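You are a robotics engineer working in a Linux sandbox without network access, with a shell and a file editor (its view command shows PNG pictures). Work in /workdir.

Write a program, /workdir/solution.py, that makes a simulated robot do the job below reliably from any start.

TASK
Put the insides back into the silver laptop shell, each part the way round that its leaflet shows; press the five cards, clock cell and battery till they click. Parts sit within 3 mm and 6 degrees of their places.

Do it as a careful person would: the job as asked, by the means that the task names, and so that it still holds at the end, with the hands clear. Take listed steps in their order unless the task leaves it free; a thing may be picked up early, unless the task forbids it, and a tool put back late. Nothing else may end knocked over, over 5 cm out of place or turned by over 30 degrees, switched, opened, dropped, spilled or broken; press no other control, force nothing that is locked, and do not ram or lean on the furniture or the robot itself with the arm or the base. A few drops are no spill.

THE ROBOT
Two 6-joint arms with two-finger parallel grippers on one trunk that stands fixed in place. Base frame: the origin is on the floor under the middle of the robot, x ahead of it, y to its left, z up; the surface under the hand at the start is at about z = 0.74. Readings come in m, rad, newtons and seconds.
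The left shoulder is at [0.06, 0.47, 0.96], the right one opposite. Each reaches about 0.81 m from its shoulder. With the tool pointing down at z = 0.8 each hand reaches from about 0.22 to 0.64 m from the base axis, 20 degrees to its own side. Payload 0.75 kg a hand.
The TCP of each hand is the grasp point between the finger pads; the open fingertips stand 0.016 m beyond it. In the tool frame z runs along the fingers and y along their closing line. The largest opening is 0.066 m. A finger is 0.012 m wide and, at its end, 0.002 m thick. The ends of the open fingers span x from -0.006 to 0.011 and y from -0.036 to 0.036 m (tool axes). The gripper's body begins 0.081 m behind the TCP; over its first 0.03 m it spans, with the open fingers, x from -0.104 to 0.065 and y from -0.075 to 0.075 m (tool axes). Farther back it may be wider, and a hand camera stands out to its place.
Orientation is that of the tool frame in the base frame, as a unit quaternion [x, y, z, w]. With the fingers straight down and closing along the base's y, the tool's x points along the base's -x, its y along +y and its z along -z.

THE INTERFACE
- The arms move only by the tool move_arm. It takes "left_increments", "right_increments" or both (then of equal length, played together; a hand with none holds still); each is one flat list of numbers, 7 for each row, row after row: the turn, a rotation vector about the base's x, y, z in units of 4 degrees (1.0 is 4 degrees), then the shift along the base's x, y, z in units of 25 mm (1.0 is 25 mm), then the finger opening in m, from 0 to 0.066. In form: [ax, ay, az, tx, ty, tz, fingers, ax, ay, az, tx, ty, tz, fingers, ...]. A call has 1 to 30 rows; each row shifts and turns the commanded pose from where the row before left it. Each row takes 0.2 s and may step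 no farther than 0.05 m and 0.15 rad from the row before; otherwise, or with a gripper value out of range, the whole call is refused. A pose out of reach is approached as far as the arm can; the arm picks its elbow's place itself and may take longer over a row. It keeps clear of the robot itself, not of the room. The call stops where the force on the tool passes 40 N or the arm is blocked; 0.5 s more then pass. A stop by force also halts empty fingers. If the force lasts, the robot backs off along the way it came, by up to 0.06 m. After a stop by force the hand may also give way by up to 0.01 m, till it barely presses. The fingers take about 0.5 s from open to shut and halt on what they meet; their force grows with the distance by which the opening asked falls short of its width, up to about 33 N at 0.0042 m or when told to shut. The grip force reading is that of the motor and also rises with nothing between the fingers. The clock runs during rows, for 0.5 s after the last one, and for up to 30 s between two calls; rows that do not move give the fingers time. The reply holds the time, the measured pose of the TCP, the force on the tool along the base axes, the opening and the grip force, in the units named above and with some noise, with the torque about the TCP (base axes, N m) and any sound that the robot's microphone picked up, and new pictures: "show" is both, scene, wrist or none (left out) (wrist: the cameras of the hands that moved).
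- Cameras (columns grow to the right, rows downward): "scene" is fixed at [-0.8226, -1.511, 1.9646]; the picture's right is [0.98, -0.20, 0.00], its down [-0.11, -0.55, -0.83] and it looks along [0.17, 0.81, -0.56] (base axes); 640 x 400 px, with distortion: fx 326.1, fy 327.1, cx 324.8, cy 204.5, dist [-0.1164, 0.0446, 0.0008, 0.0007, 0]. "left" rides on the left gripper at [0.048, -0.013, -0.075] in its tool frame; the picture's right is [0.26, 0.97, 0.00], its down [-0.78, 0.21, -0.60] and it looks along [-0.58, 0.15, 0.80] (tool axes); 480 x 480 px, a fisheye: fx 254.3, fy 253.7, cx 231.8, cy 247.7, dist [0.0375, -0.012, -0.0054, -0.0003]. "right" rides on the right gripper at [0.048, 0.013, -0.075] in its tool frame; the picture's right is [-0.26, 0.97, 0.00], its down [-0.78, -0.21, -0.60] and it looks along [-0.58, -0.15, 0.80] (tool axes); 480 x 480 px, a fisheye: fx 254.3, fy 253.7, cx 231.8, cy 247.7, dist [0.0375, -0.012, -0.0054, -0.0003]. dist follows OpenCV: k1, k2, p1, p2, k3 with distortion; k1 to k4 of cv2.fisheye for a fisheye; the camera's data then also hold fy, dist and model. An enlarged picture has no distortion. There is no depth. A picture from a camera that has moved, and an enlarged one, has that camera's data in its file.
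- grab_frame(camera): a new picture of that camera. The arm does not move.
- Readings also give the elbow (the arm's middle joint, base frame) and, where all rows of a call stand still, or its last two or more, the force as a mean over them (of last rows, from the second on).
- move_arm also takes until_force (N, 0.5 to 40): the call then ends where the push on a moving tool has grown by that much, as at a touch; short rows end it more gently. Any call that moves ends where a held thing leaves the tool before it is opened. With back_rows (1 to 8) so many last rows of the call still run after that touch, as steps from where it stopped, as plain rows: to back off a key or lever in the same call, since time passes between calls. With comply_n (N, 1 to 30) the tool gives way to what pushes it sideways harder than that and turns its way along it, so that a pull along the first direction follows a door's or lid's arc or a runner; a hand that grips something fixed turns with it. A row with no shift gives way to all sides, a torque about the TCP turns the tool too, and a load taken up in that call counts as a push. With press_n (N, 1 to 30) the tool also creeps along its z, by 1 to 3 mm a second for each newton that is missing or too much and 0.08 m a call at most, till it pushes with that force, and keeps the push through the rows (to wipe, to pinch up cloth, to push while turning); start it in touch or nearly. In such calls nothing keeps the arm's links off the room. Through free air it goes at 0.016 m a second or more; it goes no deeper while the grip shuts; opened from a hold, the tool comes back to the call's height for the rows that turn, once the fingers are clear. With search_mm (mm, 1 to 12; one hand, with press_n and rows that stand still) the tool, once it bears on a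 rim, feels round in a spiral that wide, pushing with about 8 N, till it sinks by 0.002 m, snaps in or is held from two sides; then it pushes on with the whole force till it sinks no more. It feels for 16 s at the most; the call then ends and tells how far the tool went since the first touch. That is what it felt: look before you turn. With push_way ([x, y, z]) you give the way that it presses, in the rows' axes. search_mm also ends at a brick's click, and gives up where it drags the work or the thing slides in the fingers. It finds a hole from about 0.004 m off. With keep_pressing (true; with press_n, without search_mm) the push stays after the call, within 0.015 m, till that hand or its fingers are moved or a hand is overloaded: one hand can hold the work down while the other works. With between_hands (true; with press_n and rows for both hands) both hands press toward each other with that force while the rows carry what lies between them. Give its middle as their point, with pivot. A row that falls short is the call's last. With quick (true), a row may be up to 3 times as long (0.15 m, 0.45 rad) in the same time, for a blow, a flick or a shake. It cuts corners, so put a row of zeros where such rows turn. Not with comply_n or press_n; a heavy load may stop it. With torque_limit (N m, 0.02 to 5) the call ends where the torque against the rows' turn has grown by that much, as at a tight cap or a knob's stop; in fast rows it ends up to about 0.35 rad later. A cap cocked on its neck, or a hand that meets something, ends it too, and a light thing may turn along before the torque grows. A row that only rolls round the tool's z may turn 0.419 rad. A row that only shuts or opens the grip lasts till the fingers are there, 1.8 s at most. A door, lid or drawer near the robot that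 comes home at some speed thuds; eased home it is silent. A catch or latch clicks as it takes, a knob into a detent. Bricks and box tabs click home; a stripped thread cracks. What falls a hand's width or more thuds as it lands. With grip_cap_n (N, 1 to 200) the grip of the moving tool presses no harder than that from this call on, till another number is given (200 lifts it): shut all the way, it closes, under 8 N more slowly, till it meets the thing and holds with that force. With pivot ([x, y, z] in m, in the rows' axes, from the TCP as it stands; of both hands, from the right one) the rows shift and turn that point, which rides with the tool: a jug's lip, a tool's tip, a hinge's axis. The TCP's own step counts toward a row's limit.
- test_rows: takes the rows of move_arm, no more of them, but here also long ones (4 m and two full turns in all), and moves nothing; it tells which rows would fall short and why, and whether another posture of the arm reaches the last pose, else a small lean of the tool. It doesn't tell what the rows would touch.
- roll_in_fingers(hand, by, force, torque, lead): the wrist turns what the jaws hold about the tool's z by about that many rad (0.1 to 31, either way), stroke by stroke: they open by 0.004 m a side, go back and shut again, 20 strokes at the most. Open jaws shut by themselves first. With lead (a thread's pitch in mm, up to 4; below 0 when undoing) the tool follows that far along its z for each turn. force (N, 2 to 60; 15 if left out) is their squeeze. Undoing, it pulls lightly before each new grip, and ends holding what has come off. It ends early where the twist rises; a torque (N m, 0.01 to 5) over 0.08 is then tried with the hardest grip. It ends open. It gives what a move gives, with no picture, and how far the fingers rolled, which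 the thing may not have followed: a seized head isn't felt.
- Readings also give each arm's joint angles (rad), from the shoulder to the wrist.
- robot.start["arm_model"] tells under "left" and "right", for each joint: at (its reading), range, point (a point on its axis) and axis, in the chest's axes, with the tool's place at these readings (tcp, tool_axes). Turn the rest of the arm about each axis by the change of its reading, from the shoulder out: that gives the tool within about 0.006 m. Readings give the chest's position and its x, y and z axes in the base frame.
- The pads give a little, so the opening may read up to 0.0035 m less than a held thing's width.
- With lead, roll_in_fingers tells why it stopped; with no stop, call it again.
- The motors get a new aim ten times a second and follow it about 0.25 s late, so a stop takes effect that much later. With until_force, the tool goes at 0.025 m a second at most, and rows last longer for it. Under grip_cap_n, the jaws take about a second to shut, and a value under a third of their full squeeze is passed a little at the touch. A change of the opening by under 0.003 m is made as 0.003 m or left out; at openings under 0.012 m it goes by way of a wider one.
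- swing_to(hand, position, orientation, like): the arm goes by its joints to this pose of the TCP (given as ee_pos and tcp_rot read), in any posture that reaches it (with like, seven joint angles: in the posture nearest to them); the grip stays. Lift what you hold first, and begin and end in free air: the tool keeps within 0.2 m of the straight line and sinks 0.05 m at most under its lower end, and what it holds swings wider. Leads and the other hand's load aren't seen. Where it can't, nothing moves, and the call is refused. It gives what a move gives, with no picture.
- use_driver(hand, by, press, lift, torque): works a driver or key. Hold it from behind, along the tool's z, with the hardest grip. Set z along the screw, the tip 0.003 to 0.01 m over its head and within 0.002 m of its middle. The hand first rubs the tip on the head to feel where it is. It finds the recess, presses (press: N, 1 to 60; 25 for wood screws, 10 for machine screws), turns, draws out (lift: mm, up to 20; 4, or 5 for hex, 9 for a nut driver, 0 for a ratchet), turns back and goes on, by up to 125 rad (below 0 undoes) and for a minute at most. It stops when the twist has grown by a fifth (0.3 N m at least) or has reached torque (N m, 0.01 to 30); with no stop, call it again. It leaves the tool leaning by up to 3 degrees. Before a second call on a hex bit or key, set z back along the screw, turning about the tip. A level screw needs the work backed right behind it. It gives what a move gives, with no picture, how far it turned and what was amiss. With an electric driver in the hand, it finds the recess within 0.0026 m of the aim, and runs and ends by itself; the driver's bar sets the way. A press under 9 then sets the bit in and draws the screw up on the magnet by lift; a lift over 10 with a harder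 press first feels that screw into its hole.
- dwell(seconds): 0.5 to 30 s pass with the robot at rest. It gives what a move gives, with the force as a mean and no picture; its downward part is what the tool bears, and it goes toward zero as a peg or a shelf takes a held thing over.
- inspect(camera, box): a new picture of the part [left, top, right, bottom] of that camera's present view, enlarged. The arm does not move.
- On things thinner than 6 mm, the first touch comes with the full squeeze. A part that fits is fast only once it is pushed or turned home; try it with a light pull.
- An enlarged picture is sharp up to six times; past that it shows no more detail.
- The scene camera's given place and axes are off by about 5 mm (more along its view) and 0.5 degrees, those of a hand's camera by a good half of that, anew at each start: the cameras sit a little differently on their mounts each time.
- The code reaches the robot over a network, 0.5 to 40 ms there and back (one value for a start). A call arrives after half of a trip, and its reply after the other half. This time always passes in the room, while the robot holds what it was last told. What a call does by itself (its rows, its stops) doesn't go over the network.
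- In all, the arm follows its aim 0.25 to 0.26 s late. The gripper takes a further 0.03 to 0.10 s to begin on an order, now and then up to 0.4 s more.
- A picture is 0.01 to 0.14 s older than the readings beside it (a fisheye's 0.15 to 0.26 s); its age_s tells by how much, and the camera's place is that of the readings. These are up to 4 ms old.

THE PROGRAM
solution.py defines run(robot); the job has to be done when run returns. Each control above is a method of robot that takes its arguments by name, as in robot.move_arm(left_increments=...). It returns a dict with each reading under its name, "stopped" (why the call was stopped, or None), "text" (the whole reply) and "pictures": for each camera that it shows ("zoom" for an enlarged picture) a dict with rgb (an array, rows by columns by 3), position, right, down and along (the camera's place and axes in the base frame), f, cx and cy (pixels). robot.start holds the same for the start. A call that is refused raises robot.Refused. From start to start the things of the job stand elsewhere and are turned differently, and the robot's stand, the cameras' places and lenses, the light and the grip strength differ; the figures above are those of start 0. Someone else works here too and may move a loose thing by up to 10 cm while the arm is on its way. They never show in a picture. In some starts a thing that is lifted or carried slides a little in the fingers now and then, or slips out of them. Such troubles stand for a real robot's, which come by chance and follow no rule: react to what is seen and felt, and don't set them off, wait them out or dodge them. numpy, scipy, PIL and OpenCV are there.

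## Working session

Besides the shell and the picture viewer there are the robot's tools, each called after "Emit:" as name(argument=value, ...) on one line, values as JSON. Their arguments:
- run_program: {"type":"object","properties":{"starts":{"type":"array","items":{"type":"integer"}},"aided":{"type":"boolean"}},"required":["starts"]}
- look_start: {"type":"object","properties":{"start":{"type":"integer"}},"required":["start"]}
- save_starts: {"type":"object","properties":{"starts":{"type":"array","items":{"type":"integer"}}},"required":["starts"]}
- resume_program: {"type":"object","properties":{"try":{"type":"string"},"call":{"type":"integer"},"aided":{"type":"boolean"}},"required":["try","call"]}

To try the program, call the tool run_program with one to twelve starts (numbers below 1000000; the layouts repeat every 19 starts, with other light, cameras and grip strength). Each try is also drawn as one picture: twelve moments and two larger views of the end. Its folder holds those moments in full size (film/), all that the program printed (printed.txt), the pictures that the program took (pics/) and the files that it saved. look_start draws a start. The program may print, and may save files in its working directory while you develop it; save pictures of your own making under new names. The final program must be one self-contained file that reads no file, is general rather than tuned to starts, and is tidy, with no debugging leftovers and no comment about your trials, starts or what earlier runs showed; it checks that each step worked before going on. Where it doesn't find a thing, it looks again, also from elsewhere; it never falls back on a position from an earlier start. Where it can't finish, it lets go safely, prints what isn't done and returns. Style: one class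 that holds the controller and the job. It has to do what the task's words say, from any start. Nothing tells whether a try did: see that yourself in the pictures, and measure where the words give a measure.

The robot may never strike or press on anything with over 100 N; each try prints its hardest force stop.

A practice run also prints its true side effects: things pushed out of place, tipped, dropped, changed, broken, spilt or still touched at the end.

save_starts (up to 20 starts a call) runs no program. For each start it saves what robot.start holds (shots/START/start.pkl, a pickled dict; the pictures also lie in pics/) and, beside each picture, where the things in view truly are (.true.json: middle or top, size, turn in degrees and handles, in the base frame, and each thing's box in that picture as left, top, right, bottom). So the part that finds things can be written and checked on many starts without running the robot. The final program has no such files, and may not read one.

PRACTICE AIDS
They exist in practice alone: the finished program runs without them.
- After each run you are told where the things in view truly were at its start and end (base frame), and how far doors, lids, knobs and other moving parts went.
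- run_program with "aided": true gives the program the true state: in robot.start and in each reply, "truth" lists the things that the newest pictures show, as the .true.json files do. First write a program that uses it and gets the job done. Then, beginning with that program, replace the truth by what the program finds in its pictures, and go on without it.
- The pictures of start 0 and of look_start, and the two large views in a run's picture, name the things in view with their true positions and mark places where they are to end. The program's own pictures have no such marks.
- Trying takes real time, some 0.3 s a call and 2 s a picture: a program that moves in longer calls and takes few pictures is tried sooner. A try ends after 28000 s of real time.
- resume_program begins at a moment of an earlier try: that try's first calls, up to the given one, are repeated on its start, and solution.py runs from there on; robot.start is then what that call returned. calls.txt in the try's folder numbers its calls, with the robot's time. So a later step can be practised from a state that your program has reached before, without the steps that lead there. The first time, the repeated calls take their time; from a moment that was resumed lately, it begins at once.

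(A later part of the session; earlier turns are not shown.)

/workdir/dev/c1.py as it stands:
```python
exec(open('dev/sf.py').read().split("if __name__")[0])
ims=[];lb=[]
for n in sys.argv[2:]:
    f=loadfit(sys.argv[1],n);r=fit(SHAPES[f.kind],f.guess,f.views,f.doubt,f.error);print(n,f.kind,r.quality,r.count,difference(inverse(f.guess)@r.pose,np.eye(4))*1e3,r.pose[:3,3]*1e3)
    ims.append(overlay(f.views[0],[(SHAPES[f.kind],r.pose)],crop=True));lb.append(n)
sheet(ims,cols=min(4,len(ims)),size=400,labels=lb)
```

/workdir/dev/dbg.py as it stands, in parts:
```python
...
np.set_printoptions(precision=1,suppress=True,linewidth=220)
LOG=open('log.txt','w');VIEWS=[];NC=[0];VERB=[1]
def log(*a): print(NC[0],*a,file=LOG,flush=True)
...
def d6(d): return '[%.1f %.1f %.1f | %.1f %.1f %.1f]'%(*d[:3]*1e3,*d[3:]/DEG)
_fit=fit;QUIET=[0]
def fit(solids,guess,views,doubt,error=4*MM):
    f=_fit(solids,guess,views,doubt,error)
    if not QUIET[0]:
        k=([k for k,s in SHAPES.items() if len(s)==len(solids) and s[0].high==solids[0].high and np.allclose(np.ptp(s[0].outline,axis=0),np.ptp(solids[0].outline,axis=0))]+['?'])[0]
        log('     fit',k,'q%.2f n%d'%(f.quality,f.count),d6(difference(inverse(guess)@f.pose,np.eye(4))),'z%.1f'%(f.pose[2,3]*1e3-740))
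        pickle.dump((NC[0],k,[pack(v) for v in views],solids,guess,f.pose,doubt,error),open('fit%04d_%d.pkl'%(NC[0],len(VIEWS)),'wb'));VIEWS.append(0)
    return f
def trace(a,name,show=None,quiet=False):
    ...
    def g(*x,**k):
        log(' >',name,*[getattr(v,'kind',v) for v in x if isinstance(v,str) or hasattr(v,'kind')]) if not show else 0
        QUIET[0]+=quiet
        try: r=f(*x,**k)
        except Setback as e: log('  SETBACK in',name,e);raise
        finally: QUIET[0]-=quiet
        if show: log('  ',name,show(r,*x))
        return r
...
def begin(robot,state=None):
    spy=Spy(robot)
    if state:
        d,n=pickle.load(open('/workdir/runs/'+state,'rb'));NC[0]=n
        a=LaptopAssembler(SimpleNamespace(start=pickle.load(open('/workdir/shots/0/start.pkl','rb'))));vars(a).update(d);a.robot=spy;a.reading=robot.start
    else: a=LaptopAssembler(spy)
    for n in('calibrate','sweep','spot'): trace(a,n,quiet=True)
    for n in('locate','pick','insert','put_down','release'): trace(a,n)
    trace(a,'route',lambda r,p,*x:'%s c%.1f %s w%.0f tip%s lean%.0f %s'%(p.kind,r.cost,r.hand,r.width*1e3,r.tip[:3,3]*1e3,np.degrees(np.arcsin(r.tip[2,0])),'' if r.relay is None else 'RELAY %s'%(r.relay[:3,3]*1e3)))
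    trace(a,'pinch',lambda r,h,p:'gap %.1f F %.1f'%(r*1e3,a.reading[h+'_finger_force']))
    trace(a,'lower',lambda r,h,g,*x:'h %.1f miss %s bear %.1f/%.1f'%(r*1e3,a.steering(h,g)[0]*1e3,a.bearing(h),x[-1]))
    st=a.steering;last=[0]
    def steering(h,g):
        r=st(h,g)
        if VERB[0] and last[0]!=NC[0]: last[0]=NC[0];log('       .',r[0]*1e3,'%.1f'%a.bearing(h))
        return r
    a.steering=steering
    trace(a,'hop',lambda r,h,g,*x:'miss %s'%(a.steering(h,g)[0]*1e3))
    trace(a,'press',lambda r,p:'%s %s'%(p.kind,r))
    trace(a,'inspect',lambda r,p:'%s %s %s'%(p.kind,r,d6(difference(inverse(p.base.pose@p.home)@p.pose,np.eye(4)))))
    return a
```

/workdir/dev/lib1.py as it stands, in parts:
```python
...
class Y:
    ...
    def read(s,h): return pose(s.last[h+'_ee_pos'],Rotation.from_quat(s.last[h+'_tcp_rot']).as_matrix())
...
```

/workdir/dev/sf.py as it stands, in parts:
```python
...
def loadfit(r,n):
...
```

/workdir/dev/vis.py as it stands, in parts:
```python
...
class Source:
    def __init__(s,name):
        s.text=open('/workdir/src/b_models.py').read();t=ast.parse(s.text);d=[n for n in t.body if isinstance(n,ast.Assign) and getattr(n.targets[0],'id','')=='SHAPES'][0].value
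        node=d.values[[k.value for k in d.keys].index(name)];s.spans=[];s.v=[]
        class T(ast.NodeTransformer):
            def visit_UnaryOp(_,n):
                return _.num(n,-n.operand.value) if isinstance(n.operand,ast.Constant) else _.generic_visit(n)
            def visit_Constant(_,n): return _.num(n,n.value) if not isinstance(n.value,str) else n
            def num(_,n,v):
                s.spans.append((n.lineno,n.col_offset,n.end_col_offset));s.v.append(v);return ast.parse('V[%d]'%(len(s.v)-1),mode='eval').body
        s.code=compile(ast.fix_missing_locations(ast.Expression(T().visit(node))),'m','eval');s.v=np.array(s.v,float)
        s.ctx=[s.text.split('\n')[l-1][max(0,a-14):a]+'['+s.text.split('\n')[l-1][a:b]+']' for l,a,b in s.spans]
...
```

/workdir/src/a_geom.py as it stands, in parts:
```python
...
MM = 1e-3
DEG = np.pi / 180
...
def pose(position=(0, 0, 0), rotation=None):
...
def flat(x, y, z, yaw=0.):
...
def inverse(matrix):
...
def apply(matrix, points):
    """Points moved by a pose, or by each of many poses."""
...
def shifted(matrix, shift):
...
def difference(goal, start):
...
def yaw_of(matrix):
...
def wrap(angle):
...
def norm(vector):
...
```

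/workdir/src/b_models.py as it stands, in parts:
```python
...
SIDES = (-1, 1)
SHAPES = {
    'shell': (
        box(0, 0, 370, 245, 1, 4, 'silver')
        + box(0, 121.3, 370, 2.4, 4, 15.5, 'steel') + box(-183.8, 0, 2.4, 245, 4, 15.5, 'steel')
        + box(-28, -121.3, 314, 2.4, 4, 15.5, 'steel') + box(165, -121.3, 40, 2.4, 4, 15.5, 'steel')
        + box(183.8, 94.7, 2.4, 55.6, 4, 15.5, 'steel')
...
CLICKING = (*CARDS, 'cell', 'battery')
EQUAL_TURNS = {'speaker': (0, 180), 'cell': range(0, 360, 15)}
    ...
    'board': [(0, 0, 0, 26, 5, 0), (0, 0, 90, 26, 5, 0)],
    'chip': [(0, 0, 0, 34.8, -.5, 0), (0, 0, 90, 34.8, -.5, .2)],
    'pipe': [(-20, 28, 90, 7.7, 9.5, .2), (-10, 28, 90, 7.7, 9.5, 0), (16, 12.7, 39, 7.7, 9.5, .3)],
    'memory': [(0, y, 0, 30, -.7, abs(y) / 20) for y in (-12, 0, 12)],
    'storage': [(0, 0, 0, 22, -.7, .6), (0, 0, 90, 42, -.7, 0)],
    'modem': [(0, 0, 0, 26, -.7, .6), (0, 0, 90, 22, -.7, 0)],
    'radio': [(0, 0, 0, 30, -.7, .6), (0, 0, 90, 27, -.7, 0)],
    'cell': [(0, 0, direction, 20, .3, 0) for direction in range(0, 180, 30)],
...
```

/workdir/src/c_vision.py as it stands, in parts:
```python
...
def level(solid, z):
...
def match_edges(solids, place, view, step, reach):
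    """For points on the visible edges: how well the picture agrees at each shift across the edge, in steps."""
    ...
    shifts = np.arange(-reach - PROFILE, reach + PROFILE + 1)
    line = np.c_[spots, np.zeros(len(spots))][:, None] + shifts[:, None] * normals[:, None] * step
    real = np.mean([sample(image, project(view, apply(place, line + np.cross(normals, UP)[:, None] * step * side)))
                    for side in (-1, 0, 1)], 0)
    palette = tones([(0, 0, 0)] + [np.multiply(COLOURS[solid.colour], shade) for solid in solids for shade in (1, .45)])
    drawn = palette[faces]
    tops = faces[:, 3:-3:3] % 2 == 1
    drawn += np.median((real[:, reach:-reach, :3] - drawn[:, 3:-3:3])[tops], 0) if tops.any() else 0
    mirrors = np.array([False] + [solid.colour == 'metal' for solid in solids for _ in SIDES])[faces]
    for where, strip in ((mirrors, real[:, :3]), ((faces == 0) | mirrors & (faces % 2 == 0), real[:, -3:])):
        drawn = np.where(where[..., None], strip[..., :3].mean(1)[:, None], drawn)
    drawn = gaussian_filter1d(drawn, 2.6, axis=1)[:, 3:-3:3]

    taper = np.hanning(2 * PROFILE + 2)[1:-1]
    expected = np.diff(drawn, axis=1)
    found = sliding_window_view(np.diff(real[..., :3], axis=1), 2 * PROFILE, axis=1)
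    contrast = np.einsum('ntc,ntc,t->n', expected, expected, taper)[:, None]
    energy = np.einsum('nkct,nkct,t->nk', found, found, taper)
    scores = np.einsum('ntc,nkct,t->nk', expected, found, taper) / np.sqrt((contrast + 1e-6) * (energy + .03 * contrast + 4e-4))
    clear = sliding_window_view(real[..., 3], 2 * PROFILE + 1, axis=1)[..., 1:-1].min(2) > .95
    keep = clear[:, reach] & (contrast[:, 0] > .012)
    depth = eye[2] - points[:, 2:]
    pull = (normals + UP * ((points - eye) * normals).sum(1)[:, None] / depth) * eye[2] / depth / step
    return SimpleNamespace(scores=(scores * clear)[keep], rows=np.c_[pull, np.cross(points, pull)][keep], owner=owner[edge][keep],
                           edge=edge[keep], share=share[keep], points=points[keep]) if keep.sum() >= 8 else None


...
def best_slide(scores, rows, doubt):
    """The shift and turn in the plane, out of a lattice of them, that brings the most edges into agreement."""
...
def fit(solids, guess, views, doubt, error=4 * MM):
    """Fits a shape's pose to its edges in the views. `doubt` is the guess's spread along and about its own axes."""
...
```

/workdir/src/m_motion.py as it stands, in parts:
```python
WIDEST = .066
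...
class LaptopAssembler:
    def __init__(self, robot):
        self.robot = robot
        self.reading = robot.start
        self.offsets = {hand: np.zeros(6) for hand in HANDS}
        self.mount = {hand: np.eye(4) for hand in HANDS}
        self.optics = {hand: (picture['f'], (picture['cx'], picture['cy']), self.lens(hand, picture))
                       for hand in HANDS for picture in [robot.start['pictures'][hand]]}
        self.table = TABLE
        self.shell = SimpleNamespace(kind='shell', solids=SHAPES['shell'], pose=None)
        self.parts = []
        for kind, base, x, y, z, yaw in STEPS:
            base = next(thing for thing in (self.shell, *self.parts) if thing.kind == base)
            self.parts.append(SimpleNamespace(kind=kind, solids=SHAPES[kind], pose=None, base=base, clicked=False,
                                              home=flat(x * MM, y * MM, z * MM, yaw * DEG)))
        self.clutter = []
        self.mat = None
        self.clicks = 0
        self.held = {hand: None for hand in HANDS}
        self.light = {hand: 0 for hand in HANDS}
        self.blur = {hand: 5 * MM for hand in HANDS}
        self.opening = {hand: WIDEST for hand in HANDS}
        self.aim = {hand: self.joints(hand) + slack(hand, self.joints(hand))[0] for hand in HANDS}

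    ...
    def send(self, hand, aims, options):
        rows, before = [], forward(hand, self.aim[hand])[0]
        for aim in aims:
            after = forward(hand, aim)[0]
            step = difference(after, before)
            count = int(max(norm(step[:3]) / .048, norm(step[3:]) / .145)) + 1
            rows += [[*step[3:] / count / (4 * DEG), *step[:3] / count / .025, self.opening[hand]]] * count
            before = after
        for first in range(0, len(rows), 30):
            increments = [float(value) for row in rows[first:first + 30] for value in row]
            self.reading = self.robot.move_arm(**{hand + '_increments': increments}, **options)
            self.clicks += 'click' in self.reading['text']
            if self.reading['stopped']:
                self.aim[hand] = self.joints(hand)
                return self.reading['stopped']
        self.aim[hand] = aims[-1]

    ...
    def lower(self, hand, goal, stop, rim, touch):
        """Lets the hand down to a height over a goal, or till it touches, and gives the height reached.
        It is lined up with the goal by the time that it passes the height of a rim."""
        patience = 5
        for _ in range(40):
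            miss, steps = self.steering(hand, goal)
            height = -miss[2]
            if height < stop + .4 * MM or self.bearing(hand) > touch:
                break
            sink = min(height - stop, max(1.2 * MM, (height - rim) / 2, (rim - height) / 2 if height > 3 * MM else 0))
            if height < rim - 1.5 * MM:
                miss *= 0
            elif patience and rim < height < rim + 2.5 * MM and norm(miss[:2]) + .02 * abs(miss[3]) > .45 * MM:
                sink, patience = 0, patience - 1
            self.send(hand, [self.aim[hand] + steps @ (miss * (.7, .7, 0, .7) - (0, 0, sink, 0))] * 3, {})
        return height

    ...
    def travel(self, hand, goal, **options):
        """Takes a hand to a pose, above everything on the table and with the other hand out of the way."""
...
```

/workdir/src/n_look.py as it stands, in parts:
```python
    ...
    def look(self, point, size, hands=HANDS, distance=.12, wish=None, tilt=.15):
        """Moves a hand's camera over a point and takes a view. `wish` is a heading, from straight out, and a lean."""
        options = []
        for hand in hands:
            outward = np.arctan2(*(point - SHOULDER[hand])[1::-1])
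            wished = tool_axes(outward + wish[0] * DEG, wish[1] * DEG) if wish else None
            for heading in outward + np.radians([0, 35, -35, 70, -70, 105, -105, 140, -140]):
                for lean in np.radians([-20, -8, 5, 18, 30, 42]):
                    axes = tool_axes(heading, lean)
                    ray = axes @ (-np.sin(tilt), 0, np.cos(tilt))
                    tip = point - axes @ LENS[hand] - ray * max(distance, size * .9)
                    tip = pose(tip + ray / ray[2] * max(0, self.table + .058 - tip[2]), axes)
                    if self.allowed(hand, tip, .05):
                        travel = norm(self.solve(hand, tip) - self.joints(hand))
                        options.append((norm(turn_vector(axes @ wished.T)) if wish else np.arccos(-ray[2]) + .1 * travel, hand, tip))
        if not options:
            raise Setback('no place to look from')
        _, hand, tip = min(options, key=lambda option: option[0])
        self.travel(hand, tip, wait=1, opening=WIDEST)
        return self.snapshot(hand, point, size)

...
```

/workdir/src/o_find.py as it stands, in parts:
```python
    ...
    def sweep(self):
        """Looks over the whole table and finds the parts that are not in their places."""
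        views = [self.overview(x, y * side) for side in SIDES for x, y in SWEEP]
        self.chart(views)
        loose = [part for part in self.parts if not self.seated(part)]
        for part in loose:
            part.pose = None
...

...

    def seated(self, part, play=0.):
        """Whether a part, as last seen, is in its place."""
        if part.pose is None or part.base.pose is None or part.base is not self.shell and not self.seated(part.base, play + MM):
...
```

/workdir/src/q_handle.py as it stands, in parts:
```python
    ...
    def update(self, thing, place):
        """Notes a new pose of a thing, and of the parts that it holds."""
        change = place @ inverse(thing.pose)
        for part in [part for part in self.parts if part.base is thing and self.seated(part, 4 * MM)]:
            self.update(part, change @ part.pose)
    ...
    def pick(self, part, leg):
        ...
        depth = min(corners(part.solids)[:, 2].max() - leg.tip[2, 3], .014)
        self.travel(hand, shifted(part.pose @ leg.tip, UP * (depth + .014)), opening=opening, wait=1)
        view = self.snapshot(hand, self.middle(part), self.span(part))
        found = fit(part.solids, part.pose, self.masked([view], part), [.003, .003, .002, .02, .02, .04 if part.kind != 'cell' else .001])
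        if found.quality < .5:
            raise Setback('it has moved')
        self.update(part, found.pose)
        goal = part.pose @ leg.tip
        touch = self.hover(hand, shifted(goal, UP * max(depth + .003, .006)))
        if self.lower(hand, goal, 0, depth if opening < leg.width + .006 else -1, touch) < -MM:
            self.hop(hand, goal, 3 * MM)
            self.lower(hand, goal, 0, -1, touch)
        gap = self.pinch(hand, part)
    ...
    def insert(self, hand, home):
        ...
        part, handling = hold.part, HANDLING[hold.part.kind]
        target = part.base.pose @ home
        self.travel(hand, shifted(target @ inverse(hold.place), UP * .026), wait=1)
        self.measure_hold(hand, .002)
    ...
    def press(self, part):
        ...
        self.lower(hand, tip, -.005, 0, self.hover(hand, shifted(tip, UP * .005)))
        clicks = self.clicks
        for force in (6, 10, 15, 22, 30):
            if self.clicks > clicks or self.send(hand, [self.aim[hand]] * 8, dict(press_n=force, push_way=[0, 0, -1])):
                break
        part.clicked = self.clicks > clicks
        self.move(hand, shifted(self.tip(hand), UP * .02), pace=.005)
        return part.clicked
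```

View /tmp/a.png

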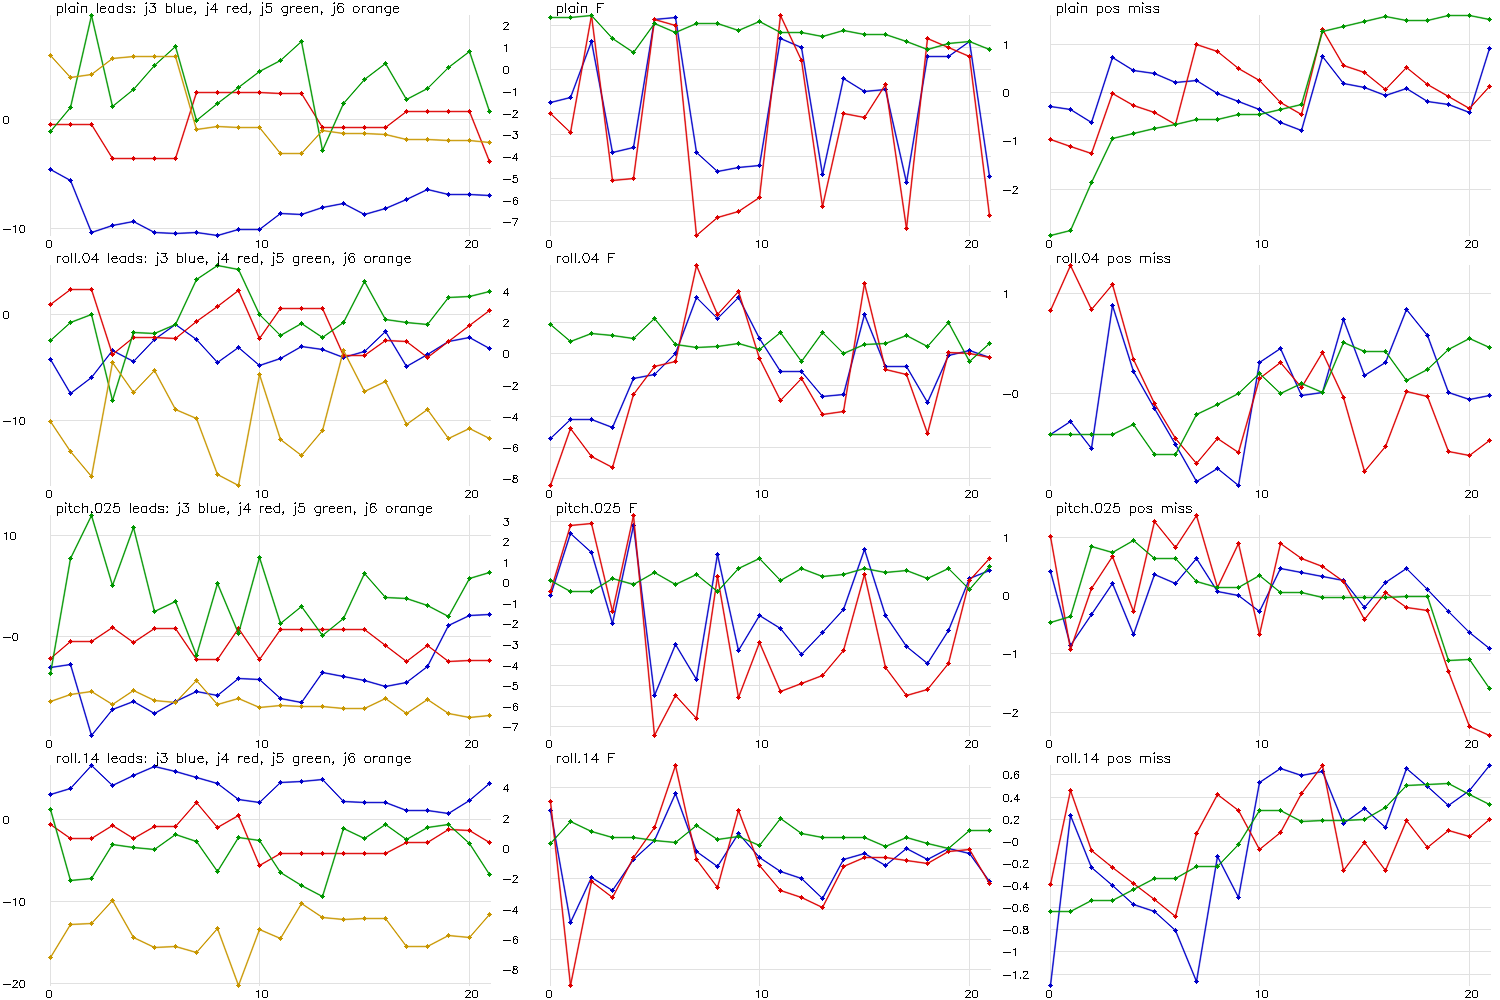

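```bash
cd /workdir && python3 - <<'E'
s=open('src/m_motion.py').read()
s=s.replace("sink = min(height - stop, max(1.2 * MM, (height - rim) / 2, (rim - height) / 2 if height > 3 * MM else 0))",
"sink = min(height - stop, max(1.1 * MM, (height - (rim if height > rim - 1.5 * MM else max(stop, 0))) / 2))")
s=s.replace("self.clicks += 'click' in self.reading['text']","self.clicks += any(sound in self.reading['text'] for sound in ('snap', 'click'))")
s=s.replace("base=base, clicked=False,","base=base, placed=False, clicked=False,")
s=s.replace("""            if height < rim - 1.5 * MM:
                miss *= 0
""","""            if height < rim - 1.5 * MM and self.held[hand]:
                miss *= 0
""")
open('src/m_motion.py','w').write(s)

s=open('src/n_look.py').read()
s=s.replace("self.travel(hand, tip, wait=1, opening=WIDEST)","self.travel(hand, tip, wait=3, opening=WIDEST)")
open('src/n_look.py','w').write(s)

s=open('src/o_find.py').read()
s=s.replace("loose = [part for part in self.parts if not self.seated(part)]","loose = [part for part in self.parts if not part.placed]")
s=s[:s.index("\n    def seated(")]
open('src/o_find.py','w').write(s)

s=open('src/q_handle.py').read()
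s=s.replace("if part.base is thing and self.seated(part, 4 * MM)]","if part.base is thing and part.placed]")
s=s.replace("opening=opening, wait=1)","opening=opening, wait=3)").replace("UP * .026), wait=1)","UP * .026), wait=3)")
s=s.replace("depth if opening < leg.width + .006 else -1, touch)","depth if opening < leg.width + .006 else -2 * MM, touch)").replace("self.lower(hand, goal, 0, -1, touch)","self.lower(hand, goal, 0, -2 * MM, touch)")
s=s.replace('''        if found.quality < .5:
            return False
        self.update(part, part.base.pose @ inverse(local) @ found.pose)
        return self.seated(part)
''','''        miss = inverse(local @ part.home) @ found.pose
        askew = min(abs(wrap(yaw_of(miss) - yaw * DEG)) for yaw in EQUAL_TURNS.get(part.kind, [0])) * (part.kind != 'cell')
        height = apply(miss, level(part.solids[0], 0))[:, 2].max()
        part.placed = (found.quality > .5 and norm(miss[:2, 3]) < 1.8 * MM and askew < 4 * DEG
                       and height < (3.4 if part.kind in CLICKING else 2.4) * MM)
        if found.quality > .5:
            self.update(part, part.base.pose @ part.home @ (flat(*miss[:2, 3], 0, yaw_of(miss)) if part.placed else miss))
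        return part.placed
''')
s=s.replace('''        clicks = self.clicks
        for force in (6, 10, 15, 22, 30):
            if self.clicks > clicks or self.send(hand, [self.aim[hand]] * 8, dict(press_n=force, push_way=[0, 0, -1])):
                break
        part.clicked = self.clicks > clicks
''','''        for force in (8, 13, 19, 26):
            stopped = self.send(hand, [self.aim[hand]] * 8, dict(press_n=force, push_way=[0, 0, -1]))
            part.clicked = self.clicks > part.clicks
            if stopped or part.clicked:
                break
''')
s=s.replace('''        target = part.base.pose @ home
''','''        target, part.clicks = part.base.pose @ home, self.clicks
''')
open('src/q_handle.py','w').write(s)
s=open('src/b_models.py').read()
s=s.replace("30, -.7,","30, -.3,").replace("22, -.7,","22, -.3,").replace("42, -.7,","42, -.3,").replace("26, -.7,","26, -.3,").replace("27, -.7,","27, -.3,").replace("34.8, -.5,","34.8, -.3,")
open('src/b_models.py','w').write(s)
s=open('src/c_vision.py').read()
s=s.replace("keep = clear[:, reach] & (contrast[:, 0] > .012)","keep = clear[:, reach] & (contrast[:, 0] > np.where(mirrors.any(1), .002, .012))")
open('src/c_vision.py','w').write(s)
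s=open('dev/dbg.py').read()
s=s.replace("""    else: a=LaptopAssembler(spy)
""","""    else: a=LaptopAssembler(spy)
    for p in a.parts:
        p.solids=SHAPES[p.kind]
        if not hasattr(p,'placed'): p.placed=p.pose is not None and norm((p.base.pose@p.home-p.pose)[:3,3])<.004
""")
s=s.replace("""'%s %s %s'%(p.kind,r,d6(difference(inverse(p.base.pose@p.home)@p.pose,np.eye(4)))))""","""'%s %s %s'%(p.kind,r,d6(difference(inverse(LOC[0]@p.home)@LAST[0].pose,np.eye(4)))))
    trace(a,'register',lambda r,*x:LOC.__setitem__(0,r) or '')""").replace("    f=_fit(solids,guess,views,doubt,error)\n","    f=LAST[0]=_fit(solids,guess,views,doubt,error)\n").replace("VERB=[1]","VERB=[1];LOC=[0];LAST=[0]")
s=s.replace("if show: log('  ',name,show(r,*x))","if show and show(r,*x): log('  ',name,show(r,*x))")
open('dev/dbg.py','w').write(s)
E
python3 dev/c1.py runs/038_start3 468 470 479;python3 dev/c1.py runs/043_start3 473 477
```

```text
468 cell 0.3483870967741935 54 [-4.69  0.78 -1.68 -0.62 -0.76 -0.  ] [ 434.68 -390.96  750.06]
470 cell 0.9999999999999991 222 [ 0.41  0.56 -0.52 -0.74 -3.56  0.  ] [ 440.11 -390.83  753.76]
479 cell 0.6538461538461537 102 [-0.56 -2.35 -5.54  0.75  0.71 -0.  ] [ 440.16 -393.43  748.56]
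473 cell 0.4761904761904764 60 [-3.83 -4.2   3.01  0.07  1.22  0.  ] [ 435.54 -395.94  754.75]
477 cell 0.5488721804511278 73 [ 1.94 -3.45 -0.3   0.3   0.1  -0.  ] [ 444.27 -397.74  746.17]
```

View /tmp/a.png

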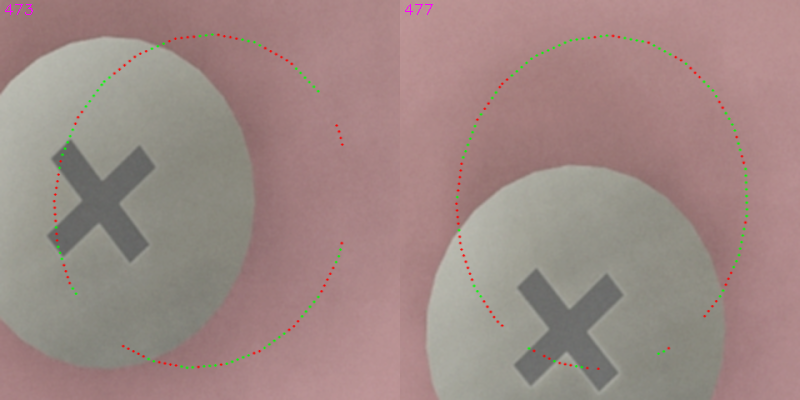

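```bash
cd /workdir && python3 - <<'E'
s=open('src/c_vision.py').read()
a=s.index("    mirrors = np.array(");b=s.index("    drawn = gaussian_filter1d")
s=s[:a]+'''    mirrors = np.array([False] + [solid.colour == 'metal' for solid in solids for _ in SIDES])[faces]
    sheen = palette[faces] + (real[:, :3, :3].mean((1, 2))[:, None] - palette[faces].mean(2))[..., None]
    drawn = np.where(mirrors[..., None], sheen, drawn)
    drawn = np.where(((faces == 0) | mirrors & (faces % 2 == 0))[..., None], real[:, -3:, :3].mean(1)[:, None], drawn)
'''+s[b:]
s=s.replace("np.where(mirrors.any(1), .002, .012)","np.where(mirrors.any(1), .003, .012)")
open('src/c_vision.py','w').write(s)
E
python3 dev/c1.py runs/043_start3 473 477; python3 dev/c1.py runs/038_start3 468 470 479
```

```text
473 cell 0.16666666666666666 24 [-3.75 -4.11 -0.01  0.5  -0.28 -0.  ] [ 435.62 -395.86  751.73]
477 cell 0.9999999999999991 157 [-2.46  3.02  7.59  0.64  0.37 -0.  ] [ 439.88 -391.28  754.06]
468 cell 0.21019108280254767 33 [-4.71  0.61 -1.03 -0.3  -0.55 -0.  ] [ 434.66 -391.13  750.71]
470 cell 0.9999999999999991 222 [ 0.41  0.56 -0.52 -0.61 -3.58  0.  ] [ 440.11 -390.83  753.76]
479 cell 0.29936305732484064 47 [-0.79 -1.36 -5.55  0.48  0.12 -0.  ] [ 439.92 -392.43  748.55]
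```

```bash
cd /workdir && python3 - <<'E'
s=open('src/c_vision.py').read()
s=s.replace("(real[:, :3, :3].mean((1, 2))[:, None] - palette","(np.median(real[:, :reach + 2, :3].mean(2), 1)[:, None] - palette")
open('src/c_vision.py','w').write(s)
E
cat > dev/c2.py <<'E'
exec(open('dev/sf.py').read().split("if __name__")[0])
rng=np.random.default_rng(0)
for n in sys.argv[2:]:
    f=loadfit(sys.argv[1],n);T=flat(.440,-.391,.7537)
    print(n,[ '%.2f/%.1f'%(r.quality,norm((r.pose-T)[:3,3])*1e3) for k in range(10) for r in [fit(SHAPES[f.kind],shifted(T,rng.normal(0,.002,3)),f.views,f.doubt,f.error)]])
E
python3 dev/c2.py runs/043_start3 473 477; python3 dev/c2.py runs/038_start3 468 470 479
```

```text
473 ['1.00/0.8', '1.00/0.8', '1.00/0.8', '0.19/6.3', '0.26/5.6', '0.18/6.6', '1.00/0.8', '1.00/0.8', '1.00/0.8', '0.20/6.4']
477 ['1.00/0.6', '1.00/0.6', '1.00/0.6', '1.00/0.6', '1.00/0.6', '1.00/0.6', '1.00/0.6', '1.00/0.6', '1.00/0.6', '1.00/0.6']
468 ['1.00/1.0', '1.00/1.0', '1.00/0.9', '0.19/6.8', '0.29/6.3', '0.19/6.8', '1.00/0.9', '1.00/1.0', '1.00/0.9', '0.19/6.8']
470 ['1.00/0.2', '1.00/0.2', '1.00/0.3', '1.00/0.3', '1.00/0.2', '1.00/0.3', '1.00/0.2', '1.00/0.2', '1.00/0.2', '1.00/0.2']
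479 ['0.35/2.4', '0.34/6.3', '0.22/2.8', '0.31/2.2', '0.28/3.8', '0.32/2.5', '0.20/2.8', '0.32/7.5', '0.29/2.2', '0.29/3.8']
```

```bash
cd /workdir && cat > dev/c3.py <<'E'
exec(open('dev/sf.py').read().split("if __name__")[0])
f=loadfit('runs/043_start3','473');T=flat(.440,-.391,.7537)
m=match_edges(SHAPES['cell'],f.guess,f.views[0],.000625,10)
print(f.guess[:3,3],f.error);print((m.scores*10).astype(int));print(best_slide(m.scores,m.rows,np.array(f.doubt)))
E
python3 dev/c3.py
```

```text
[ 0.44 -0.39  0.75] 0.005
[[ 0  3  8 ...  3  4  5]
 [ 3  5  8 ...  3  5  5]
 [ 3  7  8 ...  6  5  3]
 ...
 [-1 -1 -1 ... -1 -1 -2]
 [-1 -1 -2 ... -2 -1 -1]
 [ 2  5  8 ...  5  4  4]]
[-0. -0.  0.  0.  0.  0.]
```

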